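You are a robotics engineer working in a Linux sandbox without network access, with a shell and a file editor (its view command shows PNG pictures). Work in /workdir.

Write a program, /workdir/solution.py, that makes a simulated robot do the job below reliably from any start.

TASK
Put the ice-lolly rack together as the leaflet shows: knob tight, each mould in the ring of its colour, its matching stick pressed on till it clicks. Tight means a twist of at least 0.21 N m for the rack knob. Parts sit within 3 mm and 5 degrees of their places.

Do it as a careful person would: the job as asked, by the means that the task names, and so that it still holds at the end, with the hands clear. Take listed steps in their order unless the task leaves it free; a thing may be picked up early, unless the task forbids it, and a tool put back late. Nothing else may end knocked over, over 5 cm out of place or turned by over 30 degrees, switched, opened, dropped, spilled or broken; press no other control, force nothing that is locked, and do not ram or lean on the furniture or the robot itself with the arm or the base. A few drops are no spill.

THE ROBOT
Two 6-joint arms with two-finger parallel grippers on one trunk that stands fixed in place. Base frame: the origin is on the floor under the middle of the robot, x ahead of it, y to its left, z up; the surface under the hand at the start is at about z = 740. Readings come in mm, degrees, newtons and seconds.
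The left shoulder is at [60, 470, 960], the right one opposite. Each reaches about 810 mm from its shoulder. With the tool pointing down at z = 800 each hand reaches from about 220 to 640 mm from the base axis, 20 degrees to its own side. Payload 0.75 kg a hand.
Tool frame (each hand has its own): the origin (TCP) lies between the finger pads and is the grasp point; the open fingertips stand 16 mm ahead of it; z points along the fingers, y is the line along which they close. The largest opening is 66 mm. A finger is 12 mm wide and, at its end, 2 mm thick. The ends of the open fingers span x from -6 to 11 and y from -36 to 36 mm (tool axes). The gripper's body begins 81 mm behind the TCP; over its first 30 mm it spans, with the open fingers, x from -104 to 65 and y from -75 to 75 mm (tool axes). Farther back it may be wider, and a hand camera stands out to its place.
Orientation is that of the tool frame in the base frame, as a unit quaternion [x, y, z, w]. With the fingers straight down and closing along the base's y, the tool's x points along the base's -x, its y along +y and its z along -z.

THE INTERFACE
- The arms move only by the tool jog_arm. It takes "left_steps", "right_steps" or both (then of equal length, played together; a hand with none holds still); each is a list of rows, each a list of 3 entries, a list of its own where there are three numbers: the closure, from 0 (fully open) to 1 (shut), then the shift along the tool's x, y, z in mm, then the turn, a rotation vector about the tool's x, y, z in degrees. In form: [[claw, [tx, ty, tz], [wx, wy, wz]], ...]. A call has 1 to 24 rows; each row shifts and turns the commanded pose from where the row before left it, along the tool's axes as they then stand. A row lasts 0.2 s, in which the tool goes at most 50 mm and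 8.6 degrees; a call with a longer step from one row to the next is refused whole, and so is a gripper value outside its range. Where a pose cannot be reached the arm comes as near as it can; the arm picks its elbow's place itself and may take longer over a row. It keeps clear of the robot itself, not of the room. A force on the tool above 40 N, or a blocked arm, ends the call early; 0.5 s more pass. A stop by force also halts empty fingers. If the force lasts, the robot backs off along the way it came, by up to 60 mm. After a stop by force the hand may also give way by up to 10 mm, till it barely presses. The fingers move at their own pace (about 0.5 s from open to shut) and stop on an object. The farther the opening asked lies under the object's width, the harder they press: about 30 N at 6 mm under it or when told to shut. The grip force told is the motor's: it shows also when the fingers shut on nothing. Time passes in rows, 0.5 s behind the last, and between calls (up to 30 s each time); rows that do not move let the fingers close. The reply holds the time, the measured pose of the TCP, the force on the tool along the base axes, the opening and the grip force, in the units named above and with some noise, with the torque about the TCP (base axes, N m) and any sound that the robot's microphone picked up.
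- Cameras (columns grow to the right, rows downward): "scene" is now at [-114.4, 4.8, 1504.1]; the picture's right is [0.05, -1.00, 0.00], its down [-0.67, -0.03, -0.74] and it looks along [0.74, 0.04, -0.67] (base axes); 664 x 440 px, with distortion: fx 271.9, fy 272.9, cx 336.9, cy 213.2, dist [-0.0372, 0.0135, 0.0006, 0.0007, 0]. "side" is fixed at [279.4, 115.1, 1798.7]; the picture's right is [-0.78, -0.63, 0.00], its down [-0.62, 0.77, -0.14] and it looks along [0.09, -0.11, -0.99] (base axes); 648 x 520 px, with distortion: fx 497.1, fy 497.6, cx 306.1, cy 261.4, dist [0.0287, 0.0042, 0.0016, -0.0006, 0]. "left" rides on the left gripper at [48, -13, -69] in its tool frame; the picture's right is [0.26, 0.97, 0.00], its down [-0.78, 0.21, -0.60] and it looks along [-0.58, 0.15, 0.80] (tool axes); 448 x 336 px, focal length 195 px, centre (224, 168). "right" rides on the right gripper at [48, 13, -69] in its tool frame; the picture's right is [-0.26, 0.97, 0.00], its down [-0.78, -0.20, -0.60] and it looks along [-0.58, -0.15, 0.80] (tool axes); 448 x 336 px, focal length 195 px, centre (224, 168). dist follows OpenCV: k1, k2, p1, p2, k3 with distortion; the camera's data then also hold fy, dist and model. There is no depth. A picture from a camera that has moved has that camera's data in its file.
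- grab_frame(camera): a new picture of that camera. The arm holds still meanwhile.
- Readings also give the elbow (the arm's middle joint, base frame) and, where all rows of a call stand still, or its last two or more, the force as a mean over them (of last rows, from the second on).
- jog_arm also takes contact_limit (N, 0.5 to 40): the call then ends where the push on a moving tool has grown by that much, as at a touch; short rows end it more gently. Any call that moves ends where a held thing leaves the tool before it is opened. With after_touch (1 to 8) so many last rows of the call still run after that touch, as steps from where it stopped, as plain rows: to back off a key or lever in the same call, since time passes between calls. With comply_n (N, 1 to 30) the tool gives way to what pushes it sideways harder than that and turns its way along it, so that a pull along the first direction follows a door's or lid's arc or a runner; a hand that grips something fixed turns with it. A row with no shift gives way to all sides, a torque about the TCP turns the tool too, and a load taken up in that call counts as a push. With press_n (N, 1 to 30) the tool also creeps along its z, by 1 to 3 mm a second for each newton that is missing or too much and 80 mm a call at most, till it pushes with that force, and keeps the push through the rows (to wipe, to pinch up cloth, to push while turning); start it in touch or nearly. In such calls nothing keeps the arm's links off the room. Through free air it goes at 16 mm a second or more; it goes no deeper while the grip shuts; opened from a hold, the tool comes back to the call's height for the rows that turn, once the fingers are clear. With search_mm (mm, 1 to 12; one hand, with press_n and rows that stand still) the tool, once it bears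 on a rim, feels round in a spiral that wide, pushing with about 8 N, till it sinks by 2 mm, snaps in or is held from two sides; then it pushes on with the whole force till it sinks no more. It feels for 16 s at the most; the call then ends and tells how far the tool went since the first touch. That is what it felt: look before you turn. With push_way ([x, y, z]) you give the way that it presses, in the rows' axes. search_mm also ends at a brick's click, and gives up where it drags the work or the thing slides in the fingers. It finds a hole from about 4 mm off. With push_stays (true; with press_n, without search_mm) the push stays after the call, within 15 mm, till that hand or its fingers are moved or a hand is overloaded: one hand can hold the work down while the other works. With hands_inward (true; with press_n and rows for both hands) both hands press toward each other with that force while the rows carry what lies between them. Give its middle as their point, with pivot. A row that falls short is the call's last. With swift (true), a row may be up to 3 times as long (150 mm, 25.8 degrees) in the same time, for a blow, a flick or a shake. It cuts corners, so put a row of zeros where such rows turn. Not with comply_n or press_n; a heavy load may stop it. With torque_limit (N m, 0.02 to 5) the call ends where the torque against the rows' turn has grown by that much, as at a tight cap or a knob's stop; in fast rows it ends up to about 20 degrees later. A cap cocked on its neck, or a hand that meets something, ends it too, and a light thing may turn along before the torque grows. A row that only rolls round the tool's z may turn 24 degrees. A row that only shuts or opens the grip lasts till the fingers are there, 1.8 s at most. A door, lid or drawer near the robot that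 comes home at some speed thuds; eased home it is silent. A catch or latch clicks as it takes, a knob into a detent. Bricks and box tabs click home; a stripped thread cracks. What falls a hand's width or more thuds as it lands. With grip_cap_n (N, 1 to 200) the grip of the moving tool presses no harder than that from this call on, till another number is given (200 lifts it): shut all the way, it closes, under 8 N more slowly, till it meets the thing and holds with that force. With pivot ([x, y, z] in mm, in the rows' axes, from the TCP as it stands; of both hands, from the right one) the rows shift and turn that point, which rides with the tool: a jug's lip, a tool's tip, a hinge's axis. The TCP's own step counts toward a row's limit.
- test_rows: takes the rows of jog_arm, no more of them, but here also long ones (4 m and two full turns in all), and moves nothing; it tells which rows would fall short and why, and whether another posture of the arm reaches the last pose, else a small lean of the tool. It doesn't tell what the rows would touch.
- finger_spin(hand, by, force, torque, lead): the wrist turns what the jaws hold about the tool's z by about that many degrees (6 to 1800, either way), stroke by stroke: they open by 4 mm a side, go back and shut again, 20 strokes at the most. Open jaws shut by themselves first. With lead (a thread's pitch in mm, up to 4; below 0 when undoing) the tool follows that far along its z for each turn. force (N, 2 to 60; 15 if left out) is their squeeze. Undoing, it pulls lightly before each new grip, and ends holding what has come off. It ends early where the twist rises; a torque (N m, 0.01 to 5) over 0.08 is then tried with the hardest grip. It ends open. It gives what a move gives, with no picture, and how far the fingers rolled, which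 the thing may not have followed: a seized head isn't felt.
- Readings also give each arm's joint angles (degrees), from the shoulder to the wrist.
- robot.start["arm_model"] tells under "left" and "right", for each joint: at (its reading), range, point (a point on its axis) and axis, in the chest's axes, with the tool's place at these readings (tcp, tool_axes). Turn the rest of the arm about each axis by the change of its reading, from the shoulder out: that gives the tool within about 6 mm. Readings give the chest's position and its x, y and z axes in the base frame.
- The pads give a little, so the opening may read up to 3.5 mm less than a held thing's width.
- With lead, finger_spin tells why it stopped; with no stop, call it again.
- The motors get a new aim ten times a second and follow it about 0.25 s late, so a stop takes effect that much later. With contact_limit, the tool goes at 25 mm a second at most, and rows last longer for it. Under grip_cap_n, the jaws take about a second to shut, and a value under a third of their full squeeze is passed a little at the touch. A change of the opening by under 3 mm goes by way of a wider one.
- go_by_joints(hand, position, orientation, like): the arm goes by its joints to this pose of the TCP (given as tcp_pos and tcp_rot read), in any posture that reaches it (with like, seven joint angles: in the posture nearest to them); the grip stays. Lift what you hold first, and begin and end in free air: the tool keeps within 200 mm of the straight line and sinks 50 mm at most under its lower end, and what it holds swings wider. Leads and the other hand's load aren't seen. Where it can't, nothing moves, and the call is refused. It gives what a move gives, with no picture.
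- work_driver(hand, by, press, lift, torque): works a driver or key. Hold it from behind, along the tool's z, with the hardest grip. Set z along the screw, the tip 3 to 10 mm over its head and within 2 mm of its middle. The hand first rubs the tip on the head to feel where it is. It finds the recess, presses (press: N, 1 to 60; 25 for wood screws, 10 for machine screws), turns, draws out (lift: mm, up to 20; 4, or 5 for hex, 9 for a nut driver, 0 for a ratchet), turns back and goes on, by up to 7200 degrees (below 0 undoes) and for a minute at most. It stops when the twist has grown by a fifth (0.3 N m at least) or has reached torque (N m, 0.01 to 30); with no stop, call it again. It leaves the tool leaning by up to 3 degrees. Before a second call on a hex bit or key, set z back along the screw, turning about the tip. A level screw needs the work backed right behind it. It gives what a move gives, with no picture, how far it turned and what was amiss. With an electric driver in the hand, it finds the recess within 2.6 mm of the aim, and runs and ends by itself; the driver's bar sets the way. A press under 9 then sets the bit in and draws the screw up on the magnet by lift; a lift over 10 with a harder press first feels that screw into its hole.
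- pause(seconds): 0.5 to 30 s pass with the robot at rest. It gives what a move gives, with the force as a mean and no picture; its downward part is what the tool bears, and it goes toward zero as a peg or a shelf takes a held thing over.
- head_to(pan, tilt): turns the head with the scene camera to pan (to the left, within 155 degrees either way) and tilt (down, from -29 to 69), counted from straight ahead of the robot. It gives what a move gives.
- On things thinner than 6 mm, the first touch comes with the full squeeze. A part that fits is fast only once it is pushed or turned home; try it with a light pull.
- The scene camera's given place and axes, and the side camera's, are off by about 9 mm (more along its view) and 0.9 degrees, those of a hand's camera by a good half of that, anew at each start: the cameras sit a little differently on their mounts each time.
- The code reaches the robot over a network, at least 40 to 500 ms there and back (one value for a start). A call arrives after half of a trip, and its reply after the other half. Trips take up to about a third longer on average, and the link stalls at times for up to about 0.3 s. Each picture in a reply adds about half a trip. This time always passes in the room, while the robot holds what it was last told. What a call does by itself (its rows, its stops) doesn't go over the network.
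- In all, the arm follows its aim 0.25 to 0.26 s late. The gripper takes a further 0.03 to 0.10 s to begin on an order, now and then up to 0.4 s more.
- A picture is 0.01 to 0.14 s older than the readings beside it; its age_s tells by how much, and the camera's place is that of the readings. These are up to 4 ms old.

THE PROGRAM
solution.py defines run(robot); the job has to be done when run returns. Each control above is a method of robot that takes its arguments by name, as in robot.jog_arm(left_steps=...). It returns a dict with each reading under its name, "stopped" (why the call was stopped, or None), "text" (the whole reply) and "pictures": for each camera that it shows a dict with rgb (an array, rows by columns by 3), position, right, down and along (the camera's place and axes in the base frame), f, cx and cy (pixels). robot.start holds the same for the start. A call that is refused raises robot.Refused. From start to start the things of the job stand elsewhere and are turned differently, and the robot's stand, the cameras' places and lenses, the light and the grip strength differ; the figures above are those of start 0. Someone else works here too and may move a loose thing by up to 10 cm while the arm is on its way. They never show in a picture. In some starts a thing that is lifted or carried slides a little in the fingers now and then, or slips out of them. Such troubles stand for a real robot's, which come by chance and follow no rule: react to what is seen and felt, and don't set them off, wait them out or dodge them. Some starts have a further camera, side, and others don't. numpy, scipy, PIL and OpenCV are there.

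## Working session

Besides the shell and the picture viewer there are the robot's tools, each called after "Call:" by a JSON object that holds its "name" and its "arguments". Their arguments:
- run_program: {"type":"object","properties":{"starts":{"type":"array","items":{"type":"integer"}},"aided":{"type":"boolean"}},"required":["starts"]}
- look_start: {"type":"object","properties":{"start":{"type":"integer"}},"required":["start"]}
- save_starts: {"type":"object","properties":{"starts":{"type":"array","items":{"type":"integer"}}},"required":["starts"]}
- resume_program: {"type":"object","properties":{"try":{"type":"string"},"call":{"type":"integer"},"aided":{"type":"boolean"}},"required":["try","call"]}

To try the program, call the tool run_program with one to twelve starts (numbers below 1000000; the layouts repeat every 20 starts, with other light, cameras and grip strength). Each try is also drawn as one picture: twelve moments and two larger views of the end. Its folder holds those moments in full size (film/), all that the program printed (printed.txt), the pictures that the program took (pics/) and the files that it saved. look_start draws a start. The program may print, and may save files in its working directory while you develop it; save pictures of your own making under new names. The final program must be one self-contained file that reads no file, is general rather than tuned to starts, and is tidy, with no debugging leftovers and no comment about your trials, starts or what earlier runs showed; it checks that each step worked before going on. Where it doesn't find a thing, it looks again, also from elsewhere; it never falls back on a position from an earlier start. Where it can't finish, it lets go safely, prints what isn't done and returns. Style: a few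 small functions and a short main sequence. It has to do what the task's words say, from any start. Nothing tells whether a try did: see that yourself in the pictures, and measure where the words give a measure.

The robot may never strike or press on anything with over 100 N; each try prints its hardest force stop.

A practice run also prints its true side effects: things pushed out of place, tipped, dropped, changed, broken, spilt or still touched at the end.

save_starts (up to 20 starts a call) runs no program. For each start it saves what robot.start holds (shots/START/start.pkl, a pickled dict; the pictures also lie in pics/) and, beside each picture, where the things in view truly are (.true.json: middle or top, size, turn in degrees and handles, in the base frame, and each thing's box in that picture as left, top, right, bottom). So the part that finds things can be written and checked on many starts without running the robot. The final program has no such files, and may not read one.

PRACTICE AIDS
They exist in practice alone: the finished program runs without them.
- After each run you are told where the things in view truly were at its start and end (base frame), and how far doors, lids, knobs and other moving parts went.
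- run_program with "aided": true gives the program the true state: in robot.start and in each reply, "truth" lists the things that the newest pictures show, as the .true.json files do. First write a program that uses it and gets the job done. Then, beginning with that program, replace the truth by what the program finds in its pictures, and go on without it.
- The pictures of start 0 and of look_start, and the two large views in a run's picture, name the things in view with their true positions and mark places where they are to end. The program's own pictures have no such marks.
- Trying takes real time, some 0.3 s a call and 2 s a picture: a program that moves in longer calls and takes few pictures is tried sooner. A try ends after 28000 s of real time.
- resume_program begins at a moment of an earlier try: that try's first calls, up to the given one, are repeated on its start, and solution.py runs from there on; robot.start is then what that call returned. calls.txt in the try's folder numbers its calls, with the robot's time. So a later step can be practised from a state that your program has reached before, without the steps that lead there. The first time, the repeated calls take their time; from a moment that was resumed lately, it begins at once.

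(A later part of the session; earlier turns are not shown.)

Call:
{"name": "run_program", "arguments": {"starts": [200,205,208,209,212,214,216,218,221,223,226,230], "aided": false}}

```text
start 200: the program ran to its end; ended at 947 s after 675 calls; force stops 0; side effects: none; picture: runs/030_start200/film.png
truly, at the start (base frame, mm): lolly stand middle [490.0, -4.0, 774.0], turned -91.0 degrees; lolly rack plate middle [627.0, 230.0, 770.0], turned -90.0 degrees; red lolly mould middle [497.0, 230.0, 789.0], turned 180.0 degrees; orange lolly mould middle [427.0, 300.0, 789.0], turned 180.0 degrees; yellow lolly mould middle [497.0, 160.0, 789.0], turned 180.0 degrees; green lolly mould middle [427.0, 160.0, 789.0], turned 180.0 degrees; blue lolly mould middle [497.0, 300.0, 789.0], turned 180.0 degrees; purple lolly mould middle [427.0, 230.0, 789.0], turned 180.0 degrees; rack knob middle [627.0, 85.0, 767.0], turned 180.0 degrees; red lolly stick middle [446.0, -303.0, 807.0], turned 177.0 degrees; orange lolly stick middle [516.0, -307.0, 807.0], turned 177.0 degrees; yellow lolly stick middle [522.0, -167.0, 807.0], turned 177.0 degrees; green lolly stick middle [452.0, -163.0, 807.0], turned 177.0 degrees; blue lolly stick middle [449.0, -233.0, 807.0], turned 177.0 degrees; purple lolly stick middle [519.0, -237.0, 807.0], turned 177.0 degrees; stick block middle [484.0, -235.0, 774.0], turned -93.0 degrees
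truly, at the end (base frame, mm): lolly stand middle [312.0, -10.0, 774.0], turned -91.0 degrees; lolly rack plate middle [312.0, -11.0, 792.0], turned -91.0 degrees; red lolly mould middle [270.0, 55.0, 793.0], turned 178.0 degrees; orange lolly mould middle [269.0, -10.0, 793.0], turned 178.0 degrees; yellow lolly mould middle [269.0, -76.0, 793.0], turned 180.0 degrees; green lolly mould middle [353.0, 54.0, 793.0], turned 164.0 degrees; blue lolly mould middle [353.0, -12.0, 793.0], turned -180.0 degrees; purple lolly mould middle [353.0, -77.0, 793.0], turned -179.0 degrees; rack knob middle [312.0, -10.0, 814.0], turned 158.0 degrees; red lolly stick middle [269.0, 55.0, 827.0], turned 178.0 degrees; orange lolly stick middle [269.0, -10.0, 828.0], turned 178.0 degrees; yellow lolly stick middle [268.0, -76.0, 827.0], turned 177.0 degrees; green lolly stick middle [353.0, 54.0, 827.0], turned 164.0 degrees; blue lolly stick middle [352.0, -12.0, 826.0], turned 178.0 degrees; purple lolly stick middle [353.0, -77.0, 827.0], turned 178.0 degrees; stick block middle [484.0, -235.0, 774.0], turned -93.0 degrees
The rack is complete.

start 205: the program ran to its end; ended at 915 s after 677 calls; force stops 0; side effects: none; picture: runs/030_start205/film.png
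truly, at the start (base frame, mm): lolly stand middle [493.0, -17.0, 774.0], turned -88.0 degrees; lolly rack plate middle [627.0, 230.0, 770.0], turned -90.0 degrees; red lolly mould middle [506.0, 231.0, 789.0], turned 180.0 degrees; orange lolly mould middle [436.0, 301.0, 789.0], turned 180.0 degrees; yellow lolly mould middle [505.0, 161.0, 789.0], turned 180.0 degrees; green lolly mould middle [435.0, 161.0, 789.0], turned 180.0 degrees; blue lolly mould middle [506.0, 301.0, 789.0], turned 180.0 degrees; purple lolly mould middle [436.0, 231.0, 789.0], turned 180.0 degrees; rack knob middle [627.0, 85.0, 767.0], turned 180.0 degrees; red lolly stick middle [431.0, -317.0, 807.0], turned 177.0 degrees; orange lolly stick middle [500.0, -321.0, 807.0], turned 177.0 degrees; yellow lolly stick middle [509.0, -181.0, 807.0], turned 177.0 degrees; green lolly stick middle [439.0, -177.0, 807.0], turned 177.0 degrees; blue lolly stick middle [435.0, -247.0, 807.0], turned 177.0 degrees; purple lolly stick middle [505.0, -251.0, 807.0], turned 177.0 degrees; mould board middle [471.0, 231.0, 750.0], turned -90.0 degrees
truly, at the end (base frame, mm): lolly stand middle [301.0, -29.0, 774.0], turned -92.0 degrees; lolly rack plate middle [301.0, -30.0, 792.0], turned -92.0 degrees; red lolly mould middle [261.0, 38.0, 793.0], turned -180.0 degrees; orange lolly mould middle [260.0, -28.0, 793.0], turned 179.0 degrees; yellow lolly mould middle [257.0, -95.0, 793.0], turned 179.0 degrees; green lolly mould middle [346.0, 35.0, 793.0], turned -178.0 degrees; blue lolly mould middle [344.0, -31.0, 793.0], turned -179.0 degrees; purple lolly mould middle [341.0, -97.0, 793.0], turned 180.0 degrees; rack knob middle [301.0, -29.0, 814.0], turned 156.0 degrees; red lolly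 stick middle [261.0, 38.0, 827.0], turned 178.0 degrees; orange lolly stick middle [259.0, -28.0, 827.0], turned 178.0 degrees; yellow lolly stick middle [256.0, -95.0, 827.0], turned 178.0 degrees; green lolly stick middle [346.0, 35.0, 827.0], turned 177.0 degrees; blue lolly stick middle [343.0, -31.0, 827.0], turned 178.0 degrees; purple lolly stick middle [340.0, -97.0, 826.0], turned 178.0 degrees; stick block middle [470.0, -249.0, 774.0], turned -93.0 degrees
The rack is complete.

start 208: the program ran to its end; ended at 989 s after 633 calls; force stops 0; side effects: none; picture: runs/030_start208/film.png
truly, at the start (base frame, mm): lolly stand middle [489.0, -4.0, 774.0], turned -89.0 degrees; lolly rack plate middle [627.0, 230.0, 770.0], turned -90.0 degrees; red lolly mould middle [486.0, 232.0, 789.0], turned 179.0 degrees; orange lolly mould middle [417.0, 303.0, 789.0], turned 179.0 degrees; yellow lolly mould middle [485.0, 162.0, 789.0], turned 179.0 degrees; green lolly mould middle [415.0, 163.0, 789.0], turned 179.0 degrees; blue lolly mould middle [487.0, 302.0, 789.0], turned 179.0 degrees; purple lolly mould middle [416.0, 233.0, 789.0], turned 179.0 degrees; rack knob middle [627.0, 85.0, 767.0], turned 180.0 degrees; red lolly stick middle [449.0, -316.0, 807.0], turned -178.0 degrees; orange lolly stick middle [519.0, -314.0, 807.0], turned -178.0 degrees; yellow lolly stick middle [515.0, -174.0, 807.0], turned -178.0 degrees; green lolly stick middle [445.0, -176.0, 807.0], turned -178.0 degrees; blue lolly stick middle [447.0, -246.0, 807.0], turned -178.0 degrees; purple lolly stick middle [517.0, -244.0, 807.0], turned -178.0 degrees; stick block middle [482.0, -245.0, 774.0], turned -88.0 degrees
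truly, at the end (base frame, mm): lolly stand middle [312.0, -21.0, 774.0], turned -91.0 degrees; lolly rack plate middle [312.0, -21.0, 792.0], turned -91.0 degrees; red lolly mould middle [271.0, 45.0, 793.0], turned 178.0 degrees; orange lolly mould middle [269.0, -21.0, 793.0], turned 178.0 degrees; yellow lolly mould middle [269.0, -87.0, 793.0], turned 178.0 degrees; green lolly mould middle [355.0, 44.0, 793.0], turned 178.0 degrees; blue lolly mould middle [354.0, -23.0, 793.0], turned 178.0 degrees; purple lolly mould middle [352.0, -88.0, 793.0], turned 180.0 degrees; rack knob middle [312.0, -21.0, 814.0], turned 158.0 degrees; red lolly stick middle [271.0, 45.0, 827.0], turned 175.0 degrees; orange lolly stick middle [269.0, -21.0, 827.0], turned 177.0 degrees; yellow lolly stick middle [269.0, -87.0, 827.0], turned 178.0 degrees; green lolly stick middle [354.0, 44.0, 827.0], turned 178.0 degrees; blue lolly stick middle [353.0, -23.0, 827.0], turned 176.0 degrees; purple lolly stick middle [352.0, -88.0, 827.0], turned 177.0 degrees; stick block middle [482.0, -245.0, 774.0], turned -88.0 degrees
The rack is complete.

start 209: the program ran to its end; ended at 1026 s after 623 calls; force stops 0; side effects: none; picture: runs/030_start209/film.png
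truly, at the start (base frame, mm): lolly stand middle [463.0, -27.0, 774.0], turned -90.0 degrees; lolly rack plate middle [627.0, 230.0, 770.0], turned -90.0 degrees; red lolly mould middle [497.0, 230.0, 789.0], turned 180.0 degrees; orange lolly mould middle [427.0, 300.0, 789.0], turned 180.0 degrees; yellow lolly mould middle [497.0, 160.0, 789.0], turned 180.0 degrees; green lolly mould middle [427.0, 160.0, 789.0], turned 180.0 degrees; blue lolly mould middle [497.0, 300.0, 789.0], turned 180.0 degrees; purple lolly mould middle [427.0, 230.0, 789.0], turned 180.0 degrees; rack knob middle [627.0, 85.0, 767.0], turned 180.0 degrees; red lolly stick middle [437.0, -334.0, 807.0], turned 176.0 degrees; orange lolly stick middle [507.0, -339.0, 807.0], turned 176.0 degrees; yellow lolly stick middle [517.0, -199.0, 807.0], turned 176.0 degrees; green lolly stick middle [447.0, -195.0, 807.0], turned 176.0 degrees; blue lolly stick middle [442.0, -264.0, 807.0], turned 176.0 degrees; purple lolly stick middle [512.0, -269.0, 807.0], turned 176.0 degrees; mould board middle [462.0, 230.0, 750.0], turned -90.0 degrees
truly, at the end (base frame, mm): lolly stand middle [313.0, -24.0, 774.0], turned -92.0 degrees; lolly rack plate middle [312.0, -24.0, 792.0], turned -92.0 degrees; red lolly mould middle [273.0, 43.0, 793.0], turned -177.0 degrees; orange lolly mould middle [270.0, -23.0, 793.0], turned 179.0 degrees; yellow lolly mould middle [268.0, -89.0, 793.0], turned -179.0 degrees; green lolly mould middle [357.0, 40.0, 793.0], turned -179.0 degrees; blue lolly mould middle [355.0, -26.0, 793.0], turned 180.0 degrees; purple lolly mould middle [352.0, -92.0, 793.0], turned -177.0 degrees; rack knob middle [313.0, -24.0, 814.0], turned 159.0 degrees; red lolly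 stick middle [274.0, 43.0, 827.0], turned 176.0 degrees; orange lolly stick middle [269.0, -23.0, 827.0], turned 178.0 degrees; yellow lolly stick middle [268.0, -89.0, 827.0], turned 178.0 degrees; green lolly stick middle [356.0, 40.0, 827.0], turned 178.0 degrees; blue lolly stick middle [355.0, -26.0, 827.0], turned 178.0 degrees; purple lolly stick middle [352.0, -92.0, 827.0], turned 178.0 degrees; stick block middle [477.0, -267.0, 774.0], turned -94.0 degrees
The rack is complete.

start 212: the program ran to its end; ended at 877 s after 661 calls; force stops 0; side effects: none; picture: runs/030_start212/film.png
truly, at the start (base frame, mm): lolly stand middle [480.0, -9.0, 774.0], turned -88.0 degrees; lolly rack plate middle [627.0, 230.0, 770.0], turned -90.0 degrees; red lolly mould middle [497.0, 230.0, 789.0], turned 180.0 degrees; orange lolly mould middle [427.0, 300.0, 789.0], turned 180.0 degrees; yellow lolly mould middle [497.0, 160.0, 789.0], turned 180.0 degrees; green lolly mould middle [427.0, 160.0, 789.0], turned 180.0 degrees; blue lolly mould middle [497.0, 300.0, 789.0], turned 180.0 degrees; purple lolly mould middle [427.0, 230.0, 789.0], turned 180.0 degrees; rack knob middle [627.0, 85.0, 767.0], turned 180.0 degrees; red lolly stick middle [440.0, -353.0, 807.0], turned 180.0 degrees; orange lolly stick middle [510.0, -353.0, 807.0], turned 180.0 degrees; yellow lolly stick middle [511.0, -213.0, 807.0], turned 180.0 degrees; green lolly stick middle [441.0, -213.0, 807.0], turned 180.0 degrees; blue lolly stick middle [441.0, -283.0, 807.0], turned 180.0 degrees; purple lolly stick middle [511.0, -283.0, 807.0], turned 180.0 degrees; stick block middle [476.0, -283.0, 774.0], turned -90.0 degrees
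truly, at the end (base frame, mm): lolly stand middle [313.0, -14.0, 774.0], turned -91.0 degrees; lolly rack plate middle [313.0, -15.0, 792.0], turned -91.0 degrees; red lolly mould middle [272.0, 52.0, 793.0], turned 177.0 degrees; orange lolly mould middle [271.0, -13.0, 793.0], turned 180.0 degrees; yellow lolly mould middle [269.0, -80.0, 793.0], turned -176.0 degrees; green lolly mould middle [356.0, 51.0, 793.0], turned 179.0 degrees; blue lolly mould middle [355.0, -16.0, 793.0], turned 179.0 degrees; purple lolly mould middle [354.0, -81.0, 793.0], turned -179.0 degrees; rack knob middle [313.0, -14.0, 814.0], turned 154.0 degrees; red lolly stick middle [272.0, 52.0, 827.0], turned 179.0 degrees; orange lolly stick middle [272.0, -13.0, 827.0], turned 179.0 degrees; yellow lolly stick middle [270.0, -80.0, 826.0], turned 178.0 degrees; green lolly stick middle [355.0, 51.0, 827.0], turned 179.0 degrees; blue lolly stick middle [355.0, -16.0, 827.0], turned 178.0 degrees; purple lolly stick middle [354.0, -81.0, 826.0], turned 179.0 degrees; stick block middle [475.0, -283.0, 774.0], turned -90.0 degrees
The rack is complete.

start 214: the program ran to its end; ended at 905 s after 667 calls; force stops 0; side effects: none; picture: runs/030_start214/film.png
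truly, at the start (base frame, mm): lolly stand middle [462.0, 3.0, 774.0], turned -89.0 degrees; lolly rack plate middle [627.0, 230.0, 770.0], turned -90.0 degrees; red lolly mould middle [497.0, 230.0, 789.0], turned 180.0 degrees; orange lolly mould middle [427.0, 300.0, 789.0], turned 180.0 degrees; yellow lolly mould middle [497.0, 160.0, 789.0], turned 180.0 degrees; green lolly mould middle [427.0, 160.0, 789.0], turned 180.0 degrees; blue lolly mould middle [497.0, 300.0, 789.0], turned 180.0 degrees; purple lolly mould middle [427.0, 230.0, 789.0], turned 180.0 degrees; rack knob middle [627.0, 85.0, 767.0], turned 180.0 degrees; red lolly stick middle [446.0, -350.0, 807.0], turned 178.0 degrees; orange lolly stick middle [516.0, -352.0, 807.0], turned 178.0 degrees; yellow lolly stick middle [522.0, -212.0, 807.0], turned 178.0 degrees; green lolly stick middle [452.0, -210.0, 807.0], turned 178.0 degrees; blue lolly stick middle [449.0, -280.0, 807.0], turned 178.0 degrees; purple lolly stick middle [519.0, -282.0, 807.0], turned 178.0 degrees; mould board middle [462.0, 230.0, 750.0], turned -90.0 degrees
truly, at the end (base frame, mm): lolly stand middle [288.0, -24.0, 774.0], turned -93.0 degrees; lolly rack plate middle [288.0, -24.0, 792.0], turned -93.0 degrees; red lolly mould middle [249.0, 43.0, 793.0], turned -178.0 degrees; orange lolly mould middle [245.0, -23.0, 793.0], turned 179.0 degrees; yellow lolly mould middle [242.0, -89.0, 793.0], turned -180.0 degrees; green lolly mould middle [333.0, 39.0, 793.0], turned 179.0 degrees; blue lolly mould middle [329.0, -27.0, 793.0], turned 180.0 degrees; purple lolly mould middle [326.0, -93.0, 793.0], turned 179.0 degrees; rack knob middle [288.0, -24.0, 814.0], turned 155.0 degrees; red lolly stick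 middle [248.0, 43.0, 827.0], turned 177.0 degrees; orange lolly stick middle [244.0, -23.0, 827.0], turned 177.0 degrees; yellow lolly stick middle [242.0, -89.0, 828.0], turned 176.0 degrees; green lolly stick middle [334.0, 39.0, 827.0], turned 177.0 degrees; blue lolly stick middle [329.0, -27.0, 828.0], turned 176.0 degrees; purple lolly stick middle [326.0, -93.0, 827.0], turned 177.0 degrees; stick block middle [484.0, -281.0, 774.0], turned -92.0 degrees
draw_stand_near: the stand is not where it was
The rack is complete.

start 216: the program ran to its end; ended at 1057 s after 629 calls; force stops 0; side effects: none; picture: runs/030_start216/film.png
truly, at the start (base frame, mm): lolly stand middle [472.0, -30.0, 774.0], turned -88.0 degrees; lolly rack plate middle [627.0, 230.0, 770.0], turned -90.0 degrees; red lolly mould middle [500.0, 237.0, 789.0], turned -178.0 degrees; orange lolly mould middle [428.0, 304.0, 789.0], turned -178.0 degrees; yellow lolly mould middle [503.0, 167.0, 789.0], turned -178.0 degrees; green lolly mould middle [433.0, 164.0, 789.0], turned -178.0 degrees; blue lolly mould middle [498.0, 307.0, 789.0], turned -178.0 degrees; purple lolly mould middle [430.0, 234.0, 789.0], turned -178.0 degrees; rack knob middle [627.0, 85.0, 767.0], turned 180.0 degrees; red lolly stick middle [432.0, -335.0, 807.0], turned 179.0 degrees; orange lolly stick middle [502.0, -336.0, 807.0], turned 179.0 degrees; yellow lolly stick middle [504.0, -196.0, 807.0], turned 179.0 degrees; green lolly stick middle [434.0, -195.0, 807.0], turned 179.0 degrees; blue lolly stick middle [433.0, -265.0, 807.0], turned 179.0 degrees; purple lolly stick middle [503.0, -266.0, 807.0], turned 179.0 degrees; mould board middle [465.0, 236.0, 750.0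], turned -88.0 degrees
truly, at the end (base frame, mm): lolly stand middle [319.0, -22.0, 774.0], turned -91.0 degrees; lolly rack plate middle [319.0, -22.0, 792.0], turned -92.0 degrees; red lolly mould middle [279.0, 45.0, 793.0], turned -177.0 degrees; orange lolly mould middle [277.0, -22.0, 793.0], turned -179.0 degrees; yellow lolly mould middle [275.0, -88.0, 793.0], turned -178.0 degrees; green lolly mould middle [364.0, 43.0, 793.0], turned -178.0 degrees; blue lolly mould middle [361.0, -24.0, 793.0], turned -179.0 degrees; purple lolly mould middle [359.0, -90.0, 793.0], turned -178.0 degrees; rack knob middle [319.0, -22.0, 814.0], turned 163.0 degrees; red lolly stick middle [279.0, 45.0, 826.0], turned 178.0 degrees; orange lolly stick middle [276.0, -22.0, 828.0], turned 174.0 degrees; yellow lolly stick middle [274.0, -88.0, 827.0], turned 177.0 degrees; green lolly stick middle [364.0, 43.0, 827.0], turned 176.0 degrees; blue lolly stick middle [361.0, -24.0, 827.0], turned 178.0 degrees; purple lolly stick middle [359.0, -90.0, 827.0], turned 177.0 degrees; stick block middle [468.0, -265.0, 774.0], turned -91.0 degrees
The rack is complete.

start 218: the program ran to its end; ended at 935 s after 690 calls; force stops 0; side effects: none; picture: runs/030_start218/film.png
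truly, at the start (base frame, mm): lolly stand middle [471.0, -6.0, 774.0], turned -93.0 degrees; lolly rack plate middle [627.0, 230.0, 770.0], turned -90.0 degrees; red lolly mould middle [497.0, 230.0, 789.0], turned 180.0 degrees; orange lolly mould middle [427.0, 300.0, 789.0], turned 180.0 degrees; yellow lolly mould middle [497.0, 160.0, 789.0], turned 180.0 degrees; green lolly mould middle [427.0, 160.0, 789.0], turned 180.0 degrees; blue lolly mould middle [497.0, 300.0, 789.0], turned 180.0 degrees; purple lolly mould middle [427.0, 230.0, 789.0], turned 180.0 degrees; rack knob middle [627.0, 85.0, 767.0], turned 180.0 degrees; red lolly stick middle [430.0, -346.0, 807.0], turned 174.0 degrees; orange lolly stick middle [500.0, -353.0, 807.0], turned 174.0 degrees; yellow lolly stick middle [515.0, -214.0, 807.0], turned 174.0 degrees; green lolly stick middle [445.0, -207.0, 807.0], turned 174.0 degrees; blue lolly stick middle [438.0, -276.0, 807.0], turned 174.0 degrees; purple lolly stick middle [507.0, -284.0, 807.0], turned 174.0 degrees; stick block middle [473.0, -280.0, 774.0], turned -96.0 degrees
truly, at the end (base frame, mm): lolly stand middle [303.0, -30.0, 774.0], turned -94.0 degrees; lolly rack plate middle [303.0, -31.0, 792.0], turned -94.0 degrees; red lolly mould middle [265.0, 37.0, 793.0], turned -173.0 degrees; orange lolly mould middle [261.0, -28.0, 793.0], turned 177.0 degrees; yellow lolly mould middle [257.0, -94.0, 793.0], turned 177.0 degrees; green lolly mould middle [350.0, 32.0, 793.0], turned 178.0 degrees; blue lolly mould middle [346.0, -35.0, 793.0], turned -173.0 degrees; purple lolly mould middle [339.0, -100.0, 793.0], turned 177.0 degrees; rack knob middle [303.0, -30.0, 814.0], turned 157.0 degrees; red lolly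 stick middle [266.0, 37.0, 826.0], turned -179.0 degrees; orange lolly stick middle [261.0, -28.0, 827.0], turned 175.0 degrees; yellow lolly stick middle [256.0, -94.0, 827.0], turned 174.0 degrees; green lolly stick middle [349.0, 33.0, 827.0], turned 175.0 degrees; blue lolly stick middle [345.0, -35.0, 827.0], turned -176.0 degrees; purple lolly stick middle [339.0, -100.0, 827.0], turned 175.0 degrees; stick block middle [473.0, -280.0, 774.0], turned -96.0 degrees
draw_stand_near: the stand is not where it was
The rack is complete.

start 221: the program ran to its end; ended at 1082 s after 832 calls; force stops 0; side effects: none; picture: runs/030_start221/film.png
truly, at the start (base frame, mm): lolly stand middle [458.0, -8.0, 774.0], turned -86.0 degrees; lolly rack plate middle [627.0, 230.0, 770.0], turned -90.0 degrees; red lolly mould middle [497.0, 230.0, 789.0], turned -180.0 degrees; orange lolly mould middle [427.0, 300.0, 789.0], turned -180.0 degrees; yellow lolly mould middle [497.0, 160.0, 789.0], turned -180.0 degrees; green lolly mould middle [427.0, 160.0, 789.0], turned -180.0 degrees; blue lolly mould middle [497.0, 300.0, 789.0], turned -180.0 degrees; purple lolly mould middle [427.0, 230.0, 789.0], turned -180.0 degrees; rack knob middle [627.0, 85.0, 767.0], turned 180.0 degrees; red lolly stick middle [444.0, -355.0, 807.0], turned 165.0 degrees; orange lolly stick middle [512.0, -373.0, 807.0], turned 165.0 degrees; yellow lolly stick middle [548.0, -238.0, 807.0], turned 165.0 degrees; green lolly stick middle [480.0, -220.0, 807.0], turned 165.0 degrees; blue lolly stick middle [462.0, -288.0, 807.0], turned 165.0 degrees; purple lolly stick middle [530.0, -306.0, 807.0], turned 165.0 degrees; mould board middle [462.0, 230.0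, 750.0], turned -90.0 degrees
truly, at the end (base frame, mm): lolly stand middle [315.0, -29.0, 774.0], turned -90.0 degrees; lolly rack plate middle [315.0, -30.0, 792.0], turned -90.0 degrees; red lolly mould middle [274.0, 36.0, 793.0], turned -179.0 degrees; orange lolly mould middle [274.0, -30.0, 793.0], turned -176.0 degrees; yellow lolly mould middle [274.0, -96.0, 793.0], turned 180.0 degrees; green lolly mould middle [357.0, 36.0, 793.0], turned -179.0 degrees; blue lolly mould middle [357.0, -30.0, 793.0], turned 180.0 degrees; purple lolly mould middle [357.0, -96.0, 793.0], turned -174.0 degrees; rack knob middle [315.0, -29.0, 814.0], turned 100.0 degrees; red lolly stick middle [273.0, 36.0, 827.0], turned -179.0 degrees; orange lolly stick middle [273.0, -30.0, 827.0], turned 180.0 degrees; yellow lolly stick middle [274.0, -96.0, 827.0], turned -180.0 degrees; green lolly stick middle [356.0, 36.0, 827.0], turned -180.0 degrees; blue lolly stick middle [357.0, -30.0, 827.0], turned 180.0 degrees; purple lolly stick middle [357.0, -96.0, 827.0], turned -180.0 degrees; stick block middle [496.0, -297.0, 774.0], turned -105.0 degrees
The rack is complete.

start 223: the program ran to its end; ended at 987 s after 682 calls; force stops 0; side effects: none; picture: runs/030_start223/film.png
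truly, at the start (base frame, mm): lolly stand middle [468.0, -9.0, 774.0], turned -98.0 degrees; lolly rack plate middle [627.0, 230.0, 770.0], turned -90.0 degrees; red lolly mould middle [497.0, 230.0, 789.0], turned 180.0 degrees; orange lolly mould middle [427.0, 300.0, 789.0], turned 180.0 degrees; yellow lolly mould middle [497.0, 160.0, 789.0], turned 180.0 degrees; green lolly mould middle [427.0, 160.0, 789.0], turned 180.0 degrees; blue lolly mould middle [497.0, 300.0, 789.0], turned 180.0 degrees; purple lolly mould middle [427.0, 230.0, 789.0], turned 180.0 degrees; rack knob middle [627.0, 85.0, 767.0], turned 180.0 degrees; red lolly stick middle [448.0, -347.0, 807.0], turned -178.0 degrees; orange lolly stick middle [518.0, -345.0, 807.0], turned -178.0 degrees; yellow lolly stick middle [514.0, -205.0, 807.0], turned -178.0 degrees; green lolly stick middle [444.0, -207.0, 807.0], turned -178.0 degrees; blue lolly stick middle [446.0, -277.0, 807.0], turned -178.0 degrees; purple lolly stick middle [516.0, -275.0, 807.0], turned -178.0 degrees; mould board middle [462.0, 230.0, 750.0], turned -90.0 degrees
truly, at the end (base frame, mm): lolly stand middle [313.0, -15.0, 774.0], turned -96.0 degrees; lolly rack plate middle [313.0, -15.0, 792.0], turned -96.0 degrees; red lolly mould middle [277.0, 54.0, 793.0], turned 178.0 degrees; orange lolly mould middle [271.0, -12.0, 793.0], turned 176.0 degrees; yellow lolly mould middle [264.0, -77.0, 793.0], turned 176.0 degrees; green lolly mould middle [361.0, 45.0, 793.0], turned 175.0 degrees; blue lolly mould middle [355.0, -19.0, 793.0], turned 175.0 degrees; purple lolly mould middle [348.0, -86.0, 793.0], turned 175.0 degrees; rack knob middle [313.0, -15.0, 814.0], turned 156.0 degrees; red lolly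 stick middle [277.0, 54.0, 827.0], turned 174.0 degrees; orange lolly stick middle [271.0, -12.0, 827.0], turned 171.0 degrees; yellow lolly stick middle [263.0, -77.0, 827.0], turned 175.0 degrees; green lolly stick middle [361.0, 45.0, 827.0], turned 173.0 degrees; blue lolly stick middle [355.0, -19.0, 826.0], turned 174.0 degrees; purple lolly stick middle [348.0, -86.0, 827.0], turned 175.0 degrees; stick block middle [481.0, -276.0, 774.0], turned -88.0 degrees
The rack is complete.

start 226: the program ran to its end; ended at 1076 s after 775 calls; force stops 0; side effects: none; picture: runs/030_start226/film.png
truly, at the start (base frame, mm): lolly stand middle [527.0, 21.0, 774.0], turned -88.0 degrees; lolly rack plate middle [671.0, 265.0, 770.0], turned -92.0 degrees; red lolly mould middle [537.0, 289.0, 789.0], turned -175.0 degrees; orange lolly mould middle [461.0, 354.0, 789.0], turned -175.0 degrees; yellow lolly mould middle [542.0, 220.0, 789.0], turned -175.0 degrees; green lolly mould middle [472.0, 214.0, 789.0], turned -175.0 degrees; blue lolly mould middle [531.0, 359.0, 789.0], turned -175.0 degrees; purple lolly mould middle [467.0, 284.0, 789.0], turned -175.0 degrees; rack knob middle [667.0, 120.0, 767.0], turned 178.0 degrees; red lolly stick middle [498.0, -284.0, 807.0], turned 171.0 degrees; orange lolly stick middle [567.0, -294.0, 807.0], turned 171.0 degrees; yellow lolly stick middle [588.0, -156.0, 807.0], turned 171.0 degrees; green lolly stick middle [519.0, -145.0, 807.0], turned 171.0 degrees; blue lolly stick middle [508.0, -214.0, 807.0], turned 171.0 degrees; purple lolly stick middle [578.0, -225.0, 807.0], turned 171.0 degrees; mould board middle [502.0, 287.0, 750.0], turned -85.0 degrees
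truly, at the end (base frame, mm): lolly stand middle [299.0, -20.0, 774.0], turned -91.0 degrees; lolly rack plate middle [299.0, -20.0, 792.0], turned -91.0 degrees; red lolly mould middle [259.0, 46.0, 793.0], turned -174.0 degrees; orange lolly mould middle [256.0, -20.0, 793.0], turned -173.0 degrees; yellow lolly mould middle [256.0, -85.0, 793.0], turned -180.0 degrees; green lolly mould middle [343.0, 46.0, 793.0], turned -175.0 degrees; blue lolly mould middle [340.0, -21.0, 793.0], turned 174.0 degrees; purple lolly mould middle [340.0, -87.0, 793.0], turned -176.0 degrees; rack knob middle [299.0, -20.0, 814.0], turned 155.0 degrees; red lolly stick middle [259.0, 46.0, 827.0], turned 177.0 degrees; orange lolly stick middle [256.0, -20.0, 826.0], turned 178.0 degrees; yellow lolly stick middle [256.0, -85.0, 827.0], turned 174.0 degrees; green lolly stick middle [343.0, 46.0, 827.0], turned 177.0 degrees; blue lolly stick middle [340.0, -21.0, 826.0], turned 171.0 degrees; purple lolly stick middle [339.0, -88.0, 827.0], turned 177.0 degrees; mould board middle [498.0, 287.0, 750.0], turned -85.0 degrees
The rack is complete.

start 230: the program ran to its end; ended at 1000 s after 637 calls; force stops 0; side effects: none; picture: runs/030_start230/film.png
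truly, at the start (base frame, mm): lolly stand middle [469.0, -62.0, 774.0], turned -93.0 degrees; lolly rack plate middle [627.0, 180.0, 770.0], turned -90.0 degrees; red lolly mould middle [483.0, 188.0, 789.0], turned -174.0 degrees; orange lolly mould middle [406.0, 250.0, 789.0], turned -174.0 degrees; yellow lolly mould middle [491.0, 118.0, 789.0], turned -174.0 degrees; green lolly mould middle [422.0, 110.0, 789.0], turned -174.0 degrees; blue lolly mould middle [476.0, 257.0, 789.0], turned -174.0 degrees; purple lolly mould middle [414.0, 180.0, 789.0], turned -174.0 degrees; rack knob middle [627.0, 35.0, 767.0], turned 180.0 degrees; red lolly stick middle [474.0, -385.0, 807.0], turned -170.0 degrees; orange lolly stick middle [543.0, -373.0, 807.0], turned -170.0 degrees; yellow lolly stick middle [518.0, -235.0, 807.0], turned -170.0 degrees; green lolly stick middle [449.0, -248.0, 807.0], turned -170.0 degrees; blue lolly stick middle [461.0, -317.0, 807.0], turned -170.0 degrees; purple lolly stick middle [530.0, -304.0, 807.0], turned -170.0 degrees; mould board middle [449.0, 184.0, 750.0], turned -84.0 degrees
truly, at the end (base frame, mm): lolly stand middle [301.0, -32.0, 774.0], turned -94.0 degrees; lolly rack plate middle [301.0, -32.0, 792.0], turned -94.0 degrees; red lolly mould middle [264.0, 36.0, 793.0], turned -178.0 degrees; orange lolly mould middle [260.0, -29.0, 793.0], turned -177.0 degrees; yellow lolly mould middle [255.0, -96.0, 793.0], turned -178.0 degrees; green lolly mould middle [347.0, 30.0, 793.0], turned -179.0 degrees; blue lolly mould middle [343.0, -35.0, 793.0], turned -177.0 degrees; purple lolly mould middle [338.0, -101.0, 793.0], turned -178.0 degrees; rack knob middle [301.0, -32.0, 814.0], turned 35.0 degrees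; red lolly stick middle [264.0, 36.0, 827.0], turned 176.0 degrees; orange lolly stick middle [260.0, -29.0, 827.0], turned 176.0 degrees; yellow lolly stick middle [255.0, -96.0, 827.0], turned 176.0 degrees; green lolly stick middle [346.0, 30.0, 827.0], turned 176.0 degrees; blue lolly stick middle [343.0, -35.0, 826.0], turned 176.0 degrees; purple lolly stick middle [338.0, -101.0, 827.0], turned 177.0 degrees; stick block middle [496.0, -310.0, 774.0], turned -80.0 degrees
start_knob: the knob is not where it was
The rack is complete.
```

```bash
cd /workdir; md5sum solution.py dev/final_v1.txt; for f in runs/030_start221/*; do [ -d $f ] && echo "$f/ $(ls $f | wc -l)" || echo "$f $(wc -c <$f)"; done; sed -n 1,5p runs/030_start221/calls.txt | cut -c1-250; grep -n "torque_limit" runs/030_start221/calls.txt | cut -c1-250 | tail -4
```

```text
142485029b8f098e66a81409015c639f  solution.py
142485029b8f098e66a81409015c639f  dev/final_v1.txt
runs/030_start221/calls.txt 17218
runs/030_start221/film/ 12
runs/030_start221/film.png 1540018
runs/030_start221/pics/ 398
runs/030_start221/printed.txt 22
runs/030_start221/solution.py 50173
1 1.8 s go_by_joints
2 3.4 s go_by_joints
3 4.6 s head_to
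4 4.7 s grab_frame
5 5.6 s jog_arm
```

View /workdir/runs/030_start221/film.png

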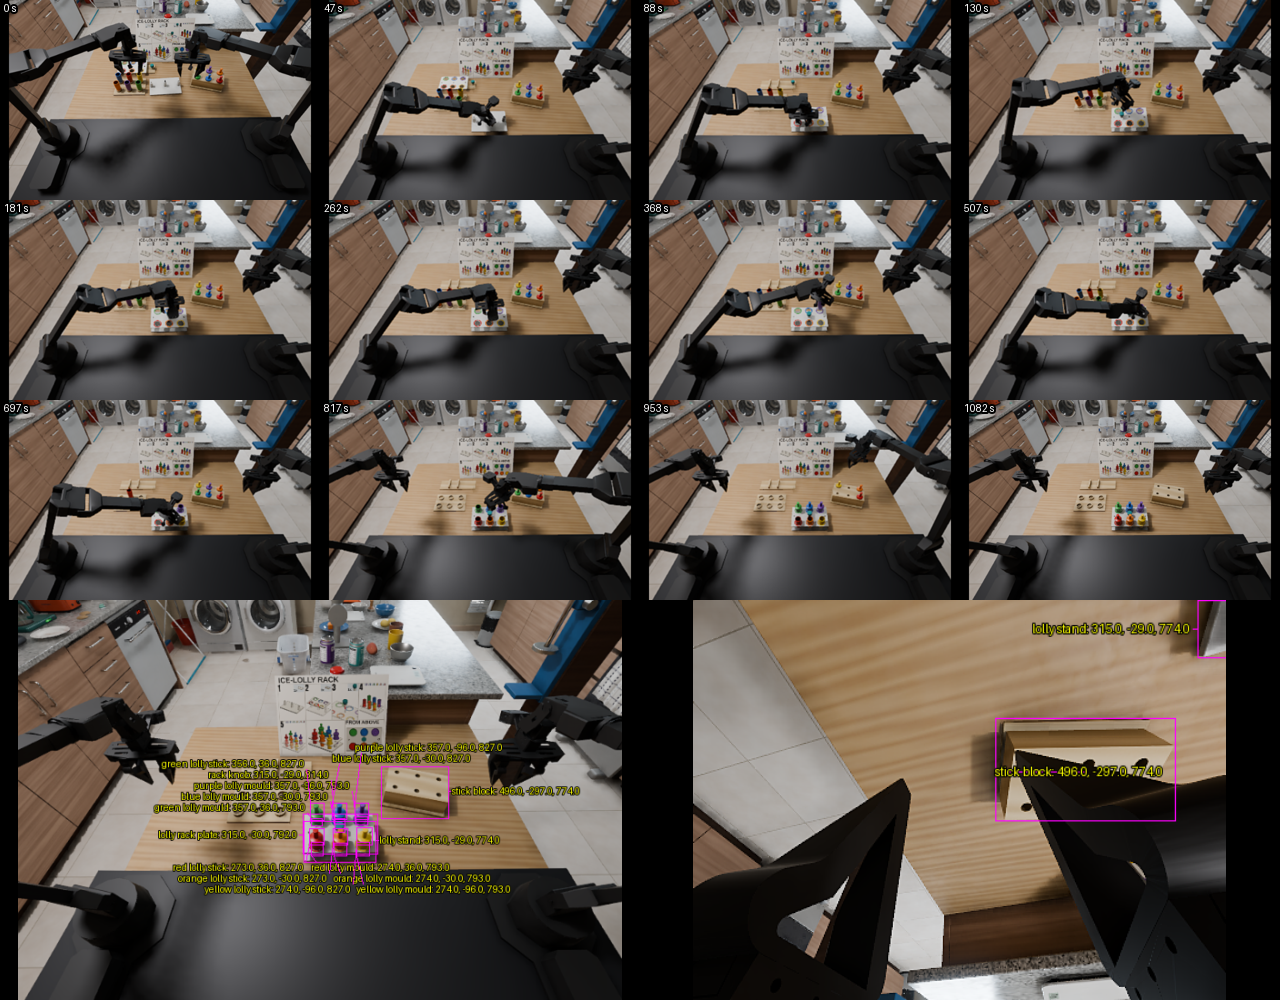

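```bash
cd /workdir/dev; ls ../runs/030_start221/pics | tail -4; cat ../runs/030_start221/pics/$(ls ../runs/030_start221/pics | grep json | tail -1); echo; ls ../runs/029_start103/pics | tail -2
cat > end030.py <<'E'
# printed truth at the end: stand xy, yaw, plate xy, knob xy, moulds (r o y g b p), sticks (r o y g b p; with z)
E030={
200:((312,-10),-91,(312,-11),(312,-10),[(270,55),(269,-10),(269,-76),(353,54),(353,-12),(353,-77)],[(269,55,827),(269,-10,828),(268,-76,827),(353,54,827),(352,-12,826),(353,-77,827)]),
205:((301,-29),-92,(301,-30),(301,-29),[(261,38),(260,-28),(257,-95),(346,35),(344,-31),(341,-97)],[(261,38,827),(259,-28,827),(256,-95,827),(346,35,827),(343,-31,827),(340,-97,826)]),
208:((312,-21),-91,(312,-21),(312,-21),[(271,45),(269,-21),(269,-87),(355,44),(354,-23),(352,-88)],[(271,45,827),(269,-21,827),(269,-87,827),(354,44,827),(353,-23,827),(352,-88,827)]),
209:((313,-24),-92,(312,-24),(313,-24),[(273,43),(270,-23),(268,-89),(357,40),(355,-26),(352,-92)],[(274,43,827),(269,-23,827),(268,-89,827),(356,40,827),(355,-26,827),(352,-92,827)]),
212:((313,-14),-91,(313,-15),(313,-14),[(272,52),(271,-13),(269,-80),(356,51),(355,-16),(354,-81)],[(272,52,827),(272,-13,827),(270,-80,826),(355,51,827),(355,-16,827),(354,-81,826)]),
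214:((288,-24),-93,(288,-24),(288,-24),[(249,43),(245,-23),(242,-89),(333,39),(329,-27),(326,-93)],[(248,43,827),(244,-23,827),(242,-89,828),(334,39,827),(329,-27,828),(326,-93,827)]),
216:((319,-22),-91.5,(319,-22),(319,-22),[(279,45),(277,-22),(275,-88),(364,43),(361,-24),(359,-90)],[(279,45,826),(276,-22,828),(274,-88,827),(364,43,827),(361,-24,827),(359,-90,827)]),
218:((303,-30),-94,(303,-31),(303,-30),[(265,37),(261,-28),(257,-94),(350,32),(346,-35),(339,-100)],[(266,37,826),(261,-28,827),(256,-94,827),(349,33,827),(345,-35,827),(339,-100,827)]),
221:((315,-29),-90,(315,-30),(315,-29),[(274,36),(274,-30),(274,-96),(357,36),(357,-30),(357,-96)],[(273,36,827),(273,-30,827),(274,-96,827),(356,36,827),(357,-30,827),(357,-96,827)]),
223:((313,-15),-96,(313,-15),(313,-15),[(277,54),(271,-12),(264,-77),(361,45),(355,-19),(348,-86)],[(277,54,827),(271,-12,827),(263,-77,827),(361,45,827),(355,-19,826),(348,-86,827)]),
226:((299,-20),-91,(299,-20),(299,-20),[(259,46),(256,-20),(256,-85),(343,46),(340,-21),(340,-87)],[(259,46,827),(256,-20,826),(256,-85,827),(343,46,827),(340,-21,826),(339,-88,827)]),
230:((301,-32),-94,(301,-32),(301,-32),[(264,36),(260,-29),(255,-96),(347,30),(343,-35),(338,-101)],[(264,36,827),(260,-29,827),(255,-96,827),(346,30,827),(343,-35,826),(338,-101,827)])}
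RING=[(-42,66),(-42,0),(-42,-66),(42,66),(42,0),(42,-66)]
if __name__=='__main__':
    import numpy as np
    for s,(st,yaw,pl,kn,M,K) in E030.items():
        a=np.radians(yaw+90);R=np.array([[np.cos(a),-np.sin(a)],[np.sin(a),np.cos(a)]]);P=np.array(RING)@R.T+st
        print(s,'plate %.1f knob %.1f worst mould %.1f worst stick %.1f'%(np.linalg.norm(np.subtract(pl,st)),np.linalg.norm(np.subtract(kn,st)),np.linalg.norm(M-P,axis=1).max(),np.linalg.norm(K-np.c_[P,[827]*6],axis=1).max()))
E
python3 end030.py
echo "knob: total clockwise turn of the hand in aided runs, with the end yaw and last twists"
python3 - <<'E'
import re,glob
for d in sorted(glob.glob('../runs/02[489]_*')):
    s=open(d+'/log.txt').read().split('=== STEP tighten_knob')[1].split('=== STEP')[0]
    tw=[float(a) for a in re.findall(r'\] twist (\S+)',s)];y=re.findall(r'TRUTH rack knob \[.*?, (\d+)\.0\] (\S+)',s)[-1]
    print(d[8:],'regrips',s.count('l grip 0'),'z,yaw',y,'last twists',tw[-3:])
E
```

```text
872_right.json
872_right.png
884_right.json
884_right.png
{"position": [214.7, 4.1, 956.6], "right": [-0.4525, 0.8914, 0.0263], "down": [0.5048, 0.2317, 0.8317], "along": [0.7352, 0.3896, -0.5548], "f": 194.6, "cx": 224.0, "cy": 168.0, "age_s": 0.031}
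792_right.json
792_right.png
200 plate 1.0 knob 0.0 worst mould 2.5 worst stick 2.8
205 plate 1.0 knob 0.0 worst mould 1.5 worst stick 1.7
208 plate 0.0 knob 0.0 worst mould 1.3 worst stick 1.6
209 plate 1.0 knob 0.0 worst mould 1.1 worst stick 2.1
212 plate 1.0 knob 0.0 worst mould 1.3 worst stick 1.3
214 plate 0.0 knob 0.0 worst mould 1.6 worst stick 2.4
216 plate 0.0 knob 0.0 worst mould 1.3 worst stick 1.8
218 plate 1.0 knob 0.0 worst mould 2.3 worst stick 2.1
221 plate 1.0 knob 0.0 worst mould 1.4 worst stick 1.4
223 plate 0.0 knob 0.0 worst mould 1.5 worst stick 1.5
226 plate 0.0 knob 0.0 worst mould 1.2 worst stick 1.6
230 plate 0.0 knob 0.0 worst mould 1.2 worst stick 1.8
knob: total clockwise turn of the hand in aided runs, with the end yaw and last twists
024_start21 regrips 9 z,yaw ('814', '152.0') last twists [0.24, 0.43, 0.58]
024_start22 regrips 11 z,yaw ('814', '158.0') last twists [0.27, 0.38, 0.33]
024_start23 regrips 10 z,yaw ('814', '160.0') last twists [0.4, 0.19, 0.43]
024_start24 regrips 9 z,yaw ('814', '159.0') last twists [0.35, 0.35, 0.4]
024_start25 regrips 9 z,yaw ('814', '156.0') last twists [0.05, 0.35, 0.39]
024_start29 regrips 9 z,yaw ('814', '152.0') last twists [0.33, 0.46, 0.59]
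024_start30 regrips 9 z,yaw ('814', '155.0') last twists [0.29, 0.41, 0.52]
024_start32 regrips 9 z,yaw ('814', '161.0') last twists [0.12, 0.43, 0.4]
024_start36 regrips 9 z,yaw ('814', '158.0') last twists [0.29, 0.35, 0.49]
024_start38 regrips 9 z,yaw ('814', '159.0') last twists [0.29, 0.37, 0.41]
024_start46 regrips 9 z,yaw ('814', '156.0') last twists [0.31, 0.36, 0.36]
024_start47 regrips 9 z,yaw ('814', '159.0') last twists [0.25, 0.4, 0.46]
028_start40 regrips 9 z,yaw ('814', '154.0') last twists [0.35, 0.48, 0.55]
028_start41 regrips 9 z,yaw ('814', '157.0') last twists [0.09, 0.35, 0.35]
028_start42 regrips 9 z,yaw ('814', '156.0') last twists [0.3, 0.42, 0.43]
028_start43 regrips 9 z,yaw ('814', '153.0') last twists [0.31, 0.47, 0.56]
028_start44 regrips 9 z,yaw ('814', '34.0') last twists [0.25, 0.38, 0.52]
028_start45 regrips 9 z,yaw ('814', '153.0') last twists [0.25, 0.4, 0.5]
028_start48 regrips 9 z,yaw ('814', '152.0') last twists [0.34, 0.46, 0.59]
028_start49 regrips 9 z,yaw ('814', '156.0') last twists [0.11, 0.38, 0.48]
028_start51 regrips 9 z,yaw ('814', '155.0') last twists [0.26, 0.39, 0.46]
028_start53 regrips 9 z,yaw ('814', '158.0') last twists [0.32, 0.43, 0.49]
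028_start55 regrips 9 z,yaw ('814', '156.0') last twists [0.33, 0.4, 0.48]
028_start66 regrips 9 z,yaw ('814', '158.0') last twists [0.24, 0.34, 0.38]
029_start101 regrips 9 z,yaw ('814', '155.0') last twists [0.21, 0.39, 0.46]
029_start102 regrips 9 z,yaw ('814', '157.0') last twists [0.25, 0.38, 0.41]
029_start103 regrips 11 z,yaw ('814', '155.0') last twists [0.3, 0.15, 0.38]
029_start104 regrips 9 z,yaw ('814', '154.0') last twists [0.09, 0.45, 0.56]
029_start106 regrips 9 z,yaw ('814', '157.0') last twists [0.24, 0.37, 0.51]
029_start107 regrips 9 z,yaw ('814', '158.0') last twists [0.34, 0.44, 0.51]
029_start110 regrips 9 z,yaw ('814', '153.0') last twists [0.32, 0.45, 0.63]
029_start111 regrips 9 z,yaw ('814', '154.0') last twists [0.31, 0.46, 0.46]
029_start113 regrips 9 z,yaw ('814', '157.0') last twists [0.1, 0.43, 0.55]
029_start115 regrips 9 z,yaw ('814', '155.0') last twists [0.31, 0.43, 0.6]
029_start117 regrips 9 z,yaw ('814', '158.0') last twists [0.09, 0.36, 0.41]
029_start119 regrips 9 z,yaw ('814', '157.0') last twists [0.06, 0.44, 0.46]
```

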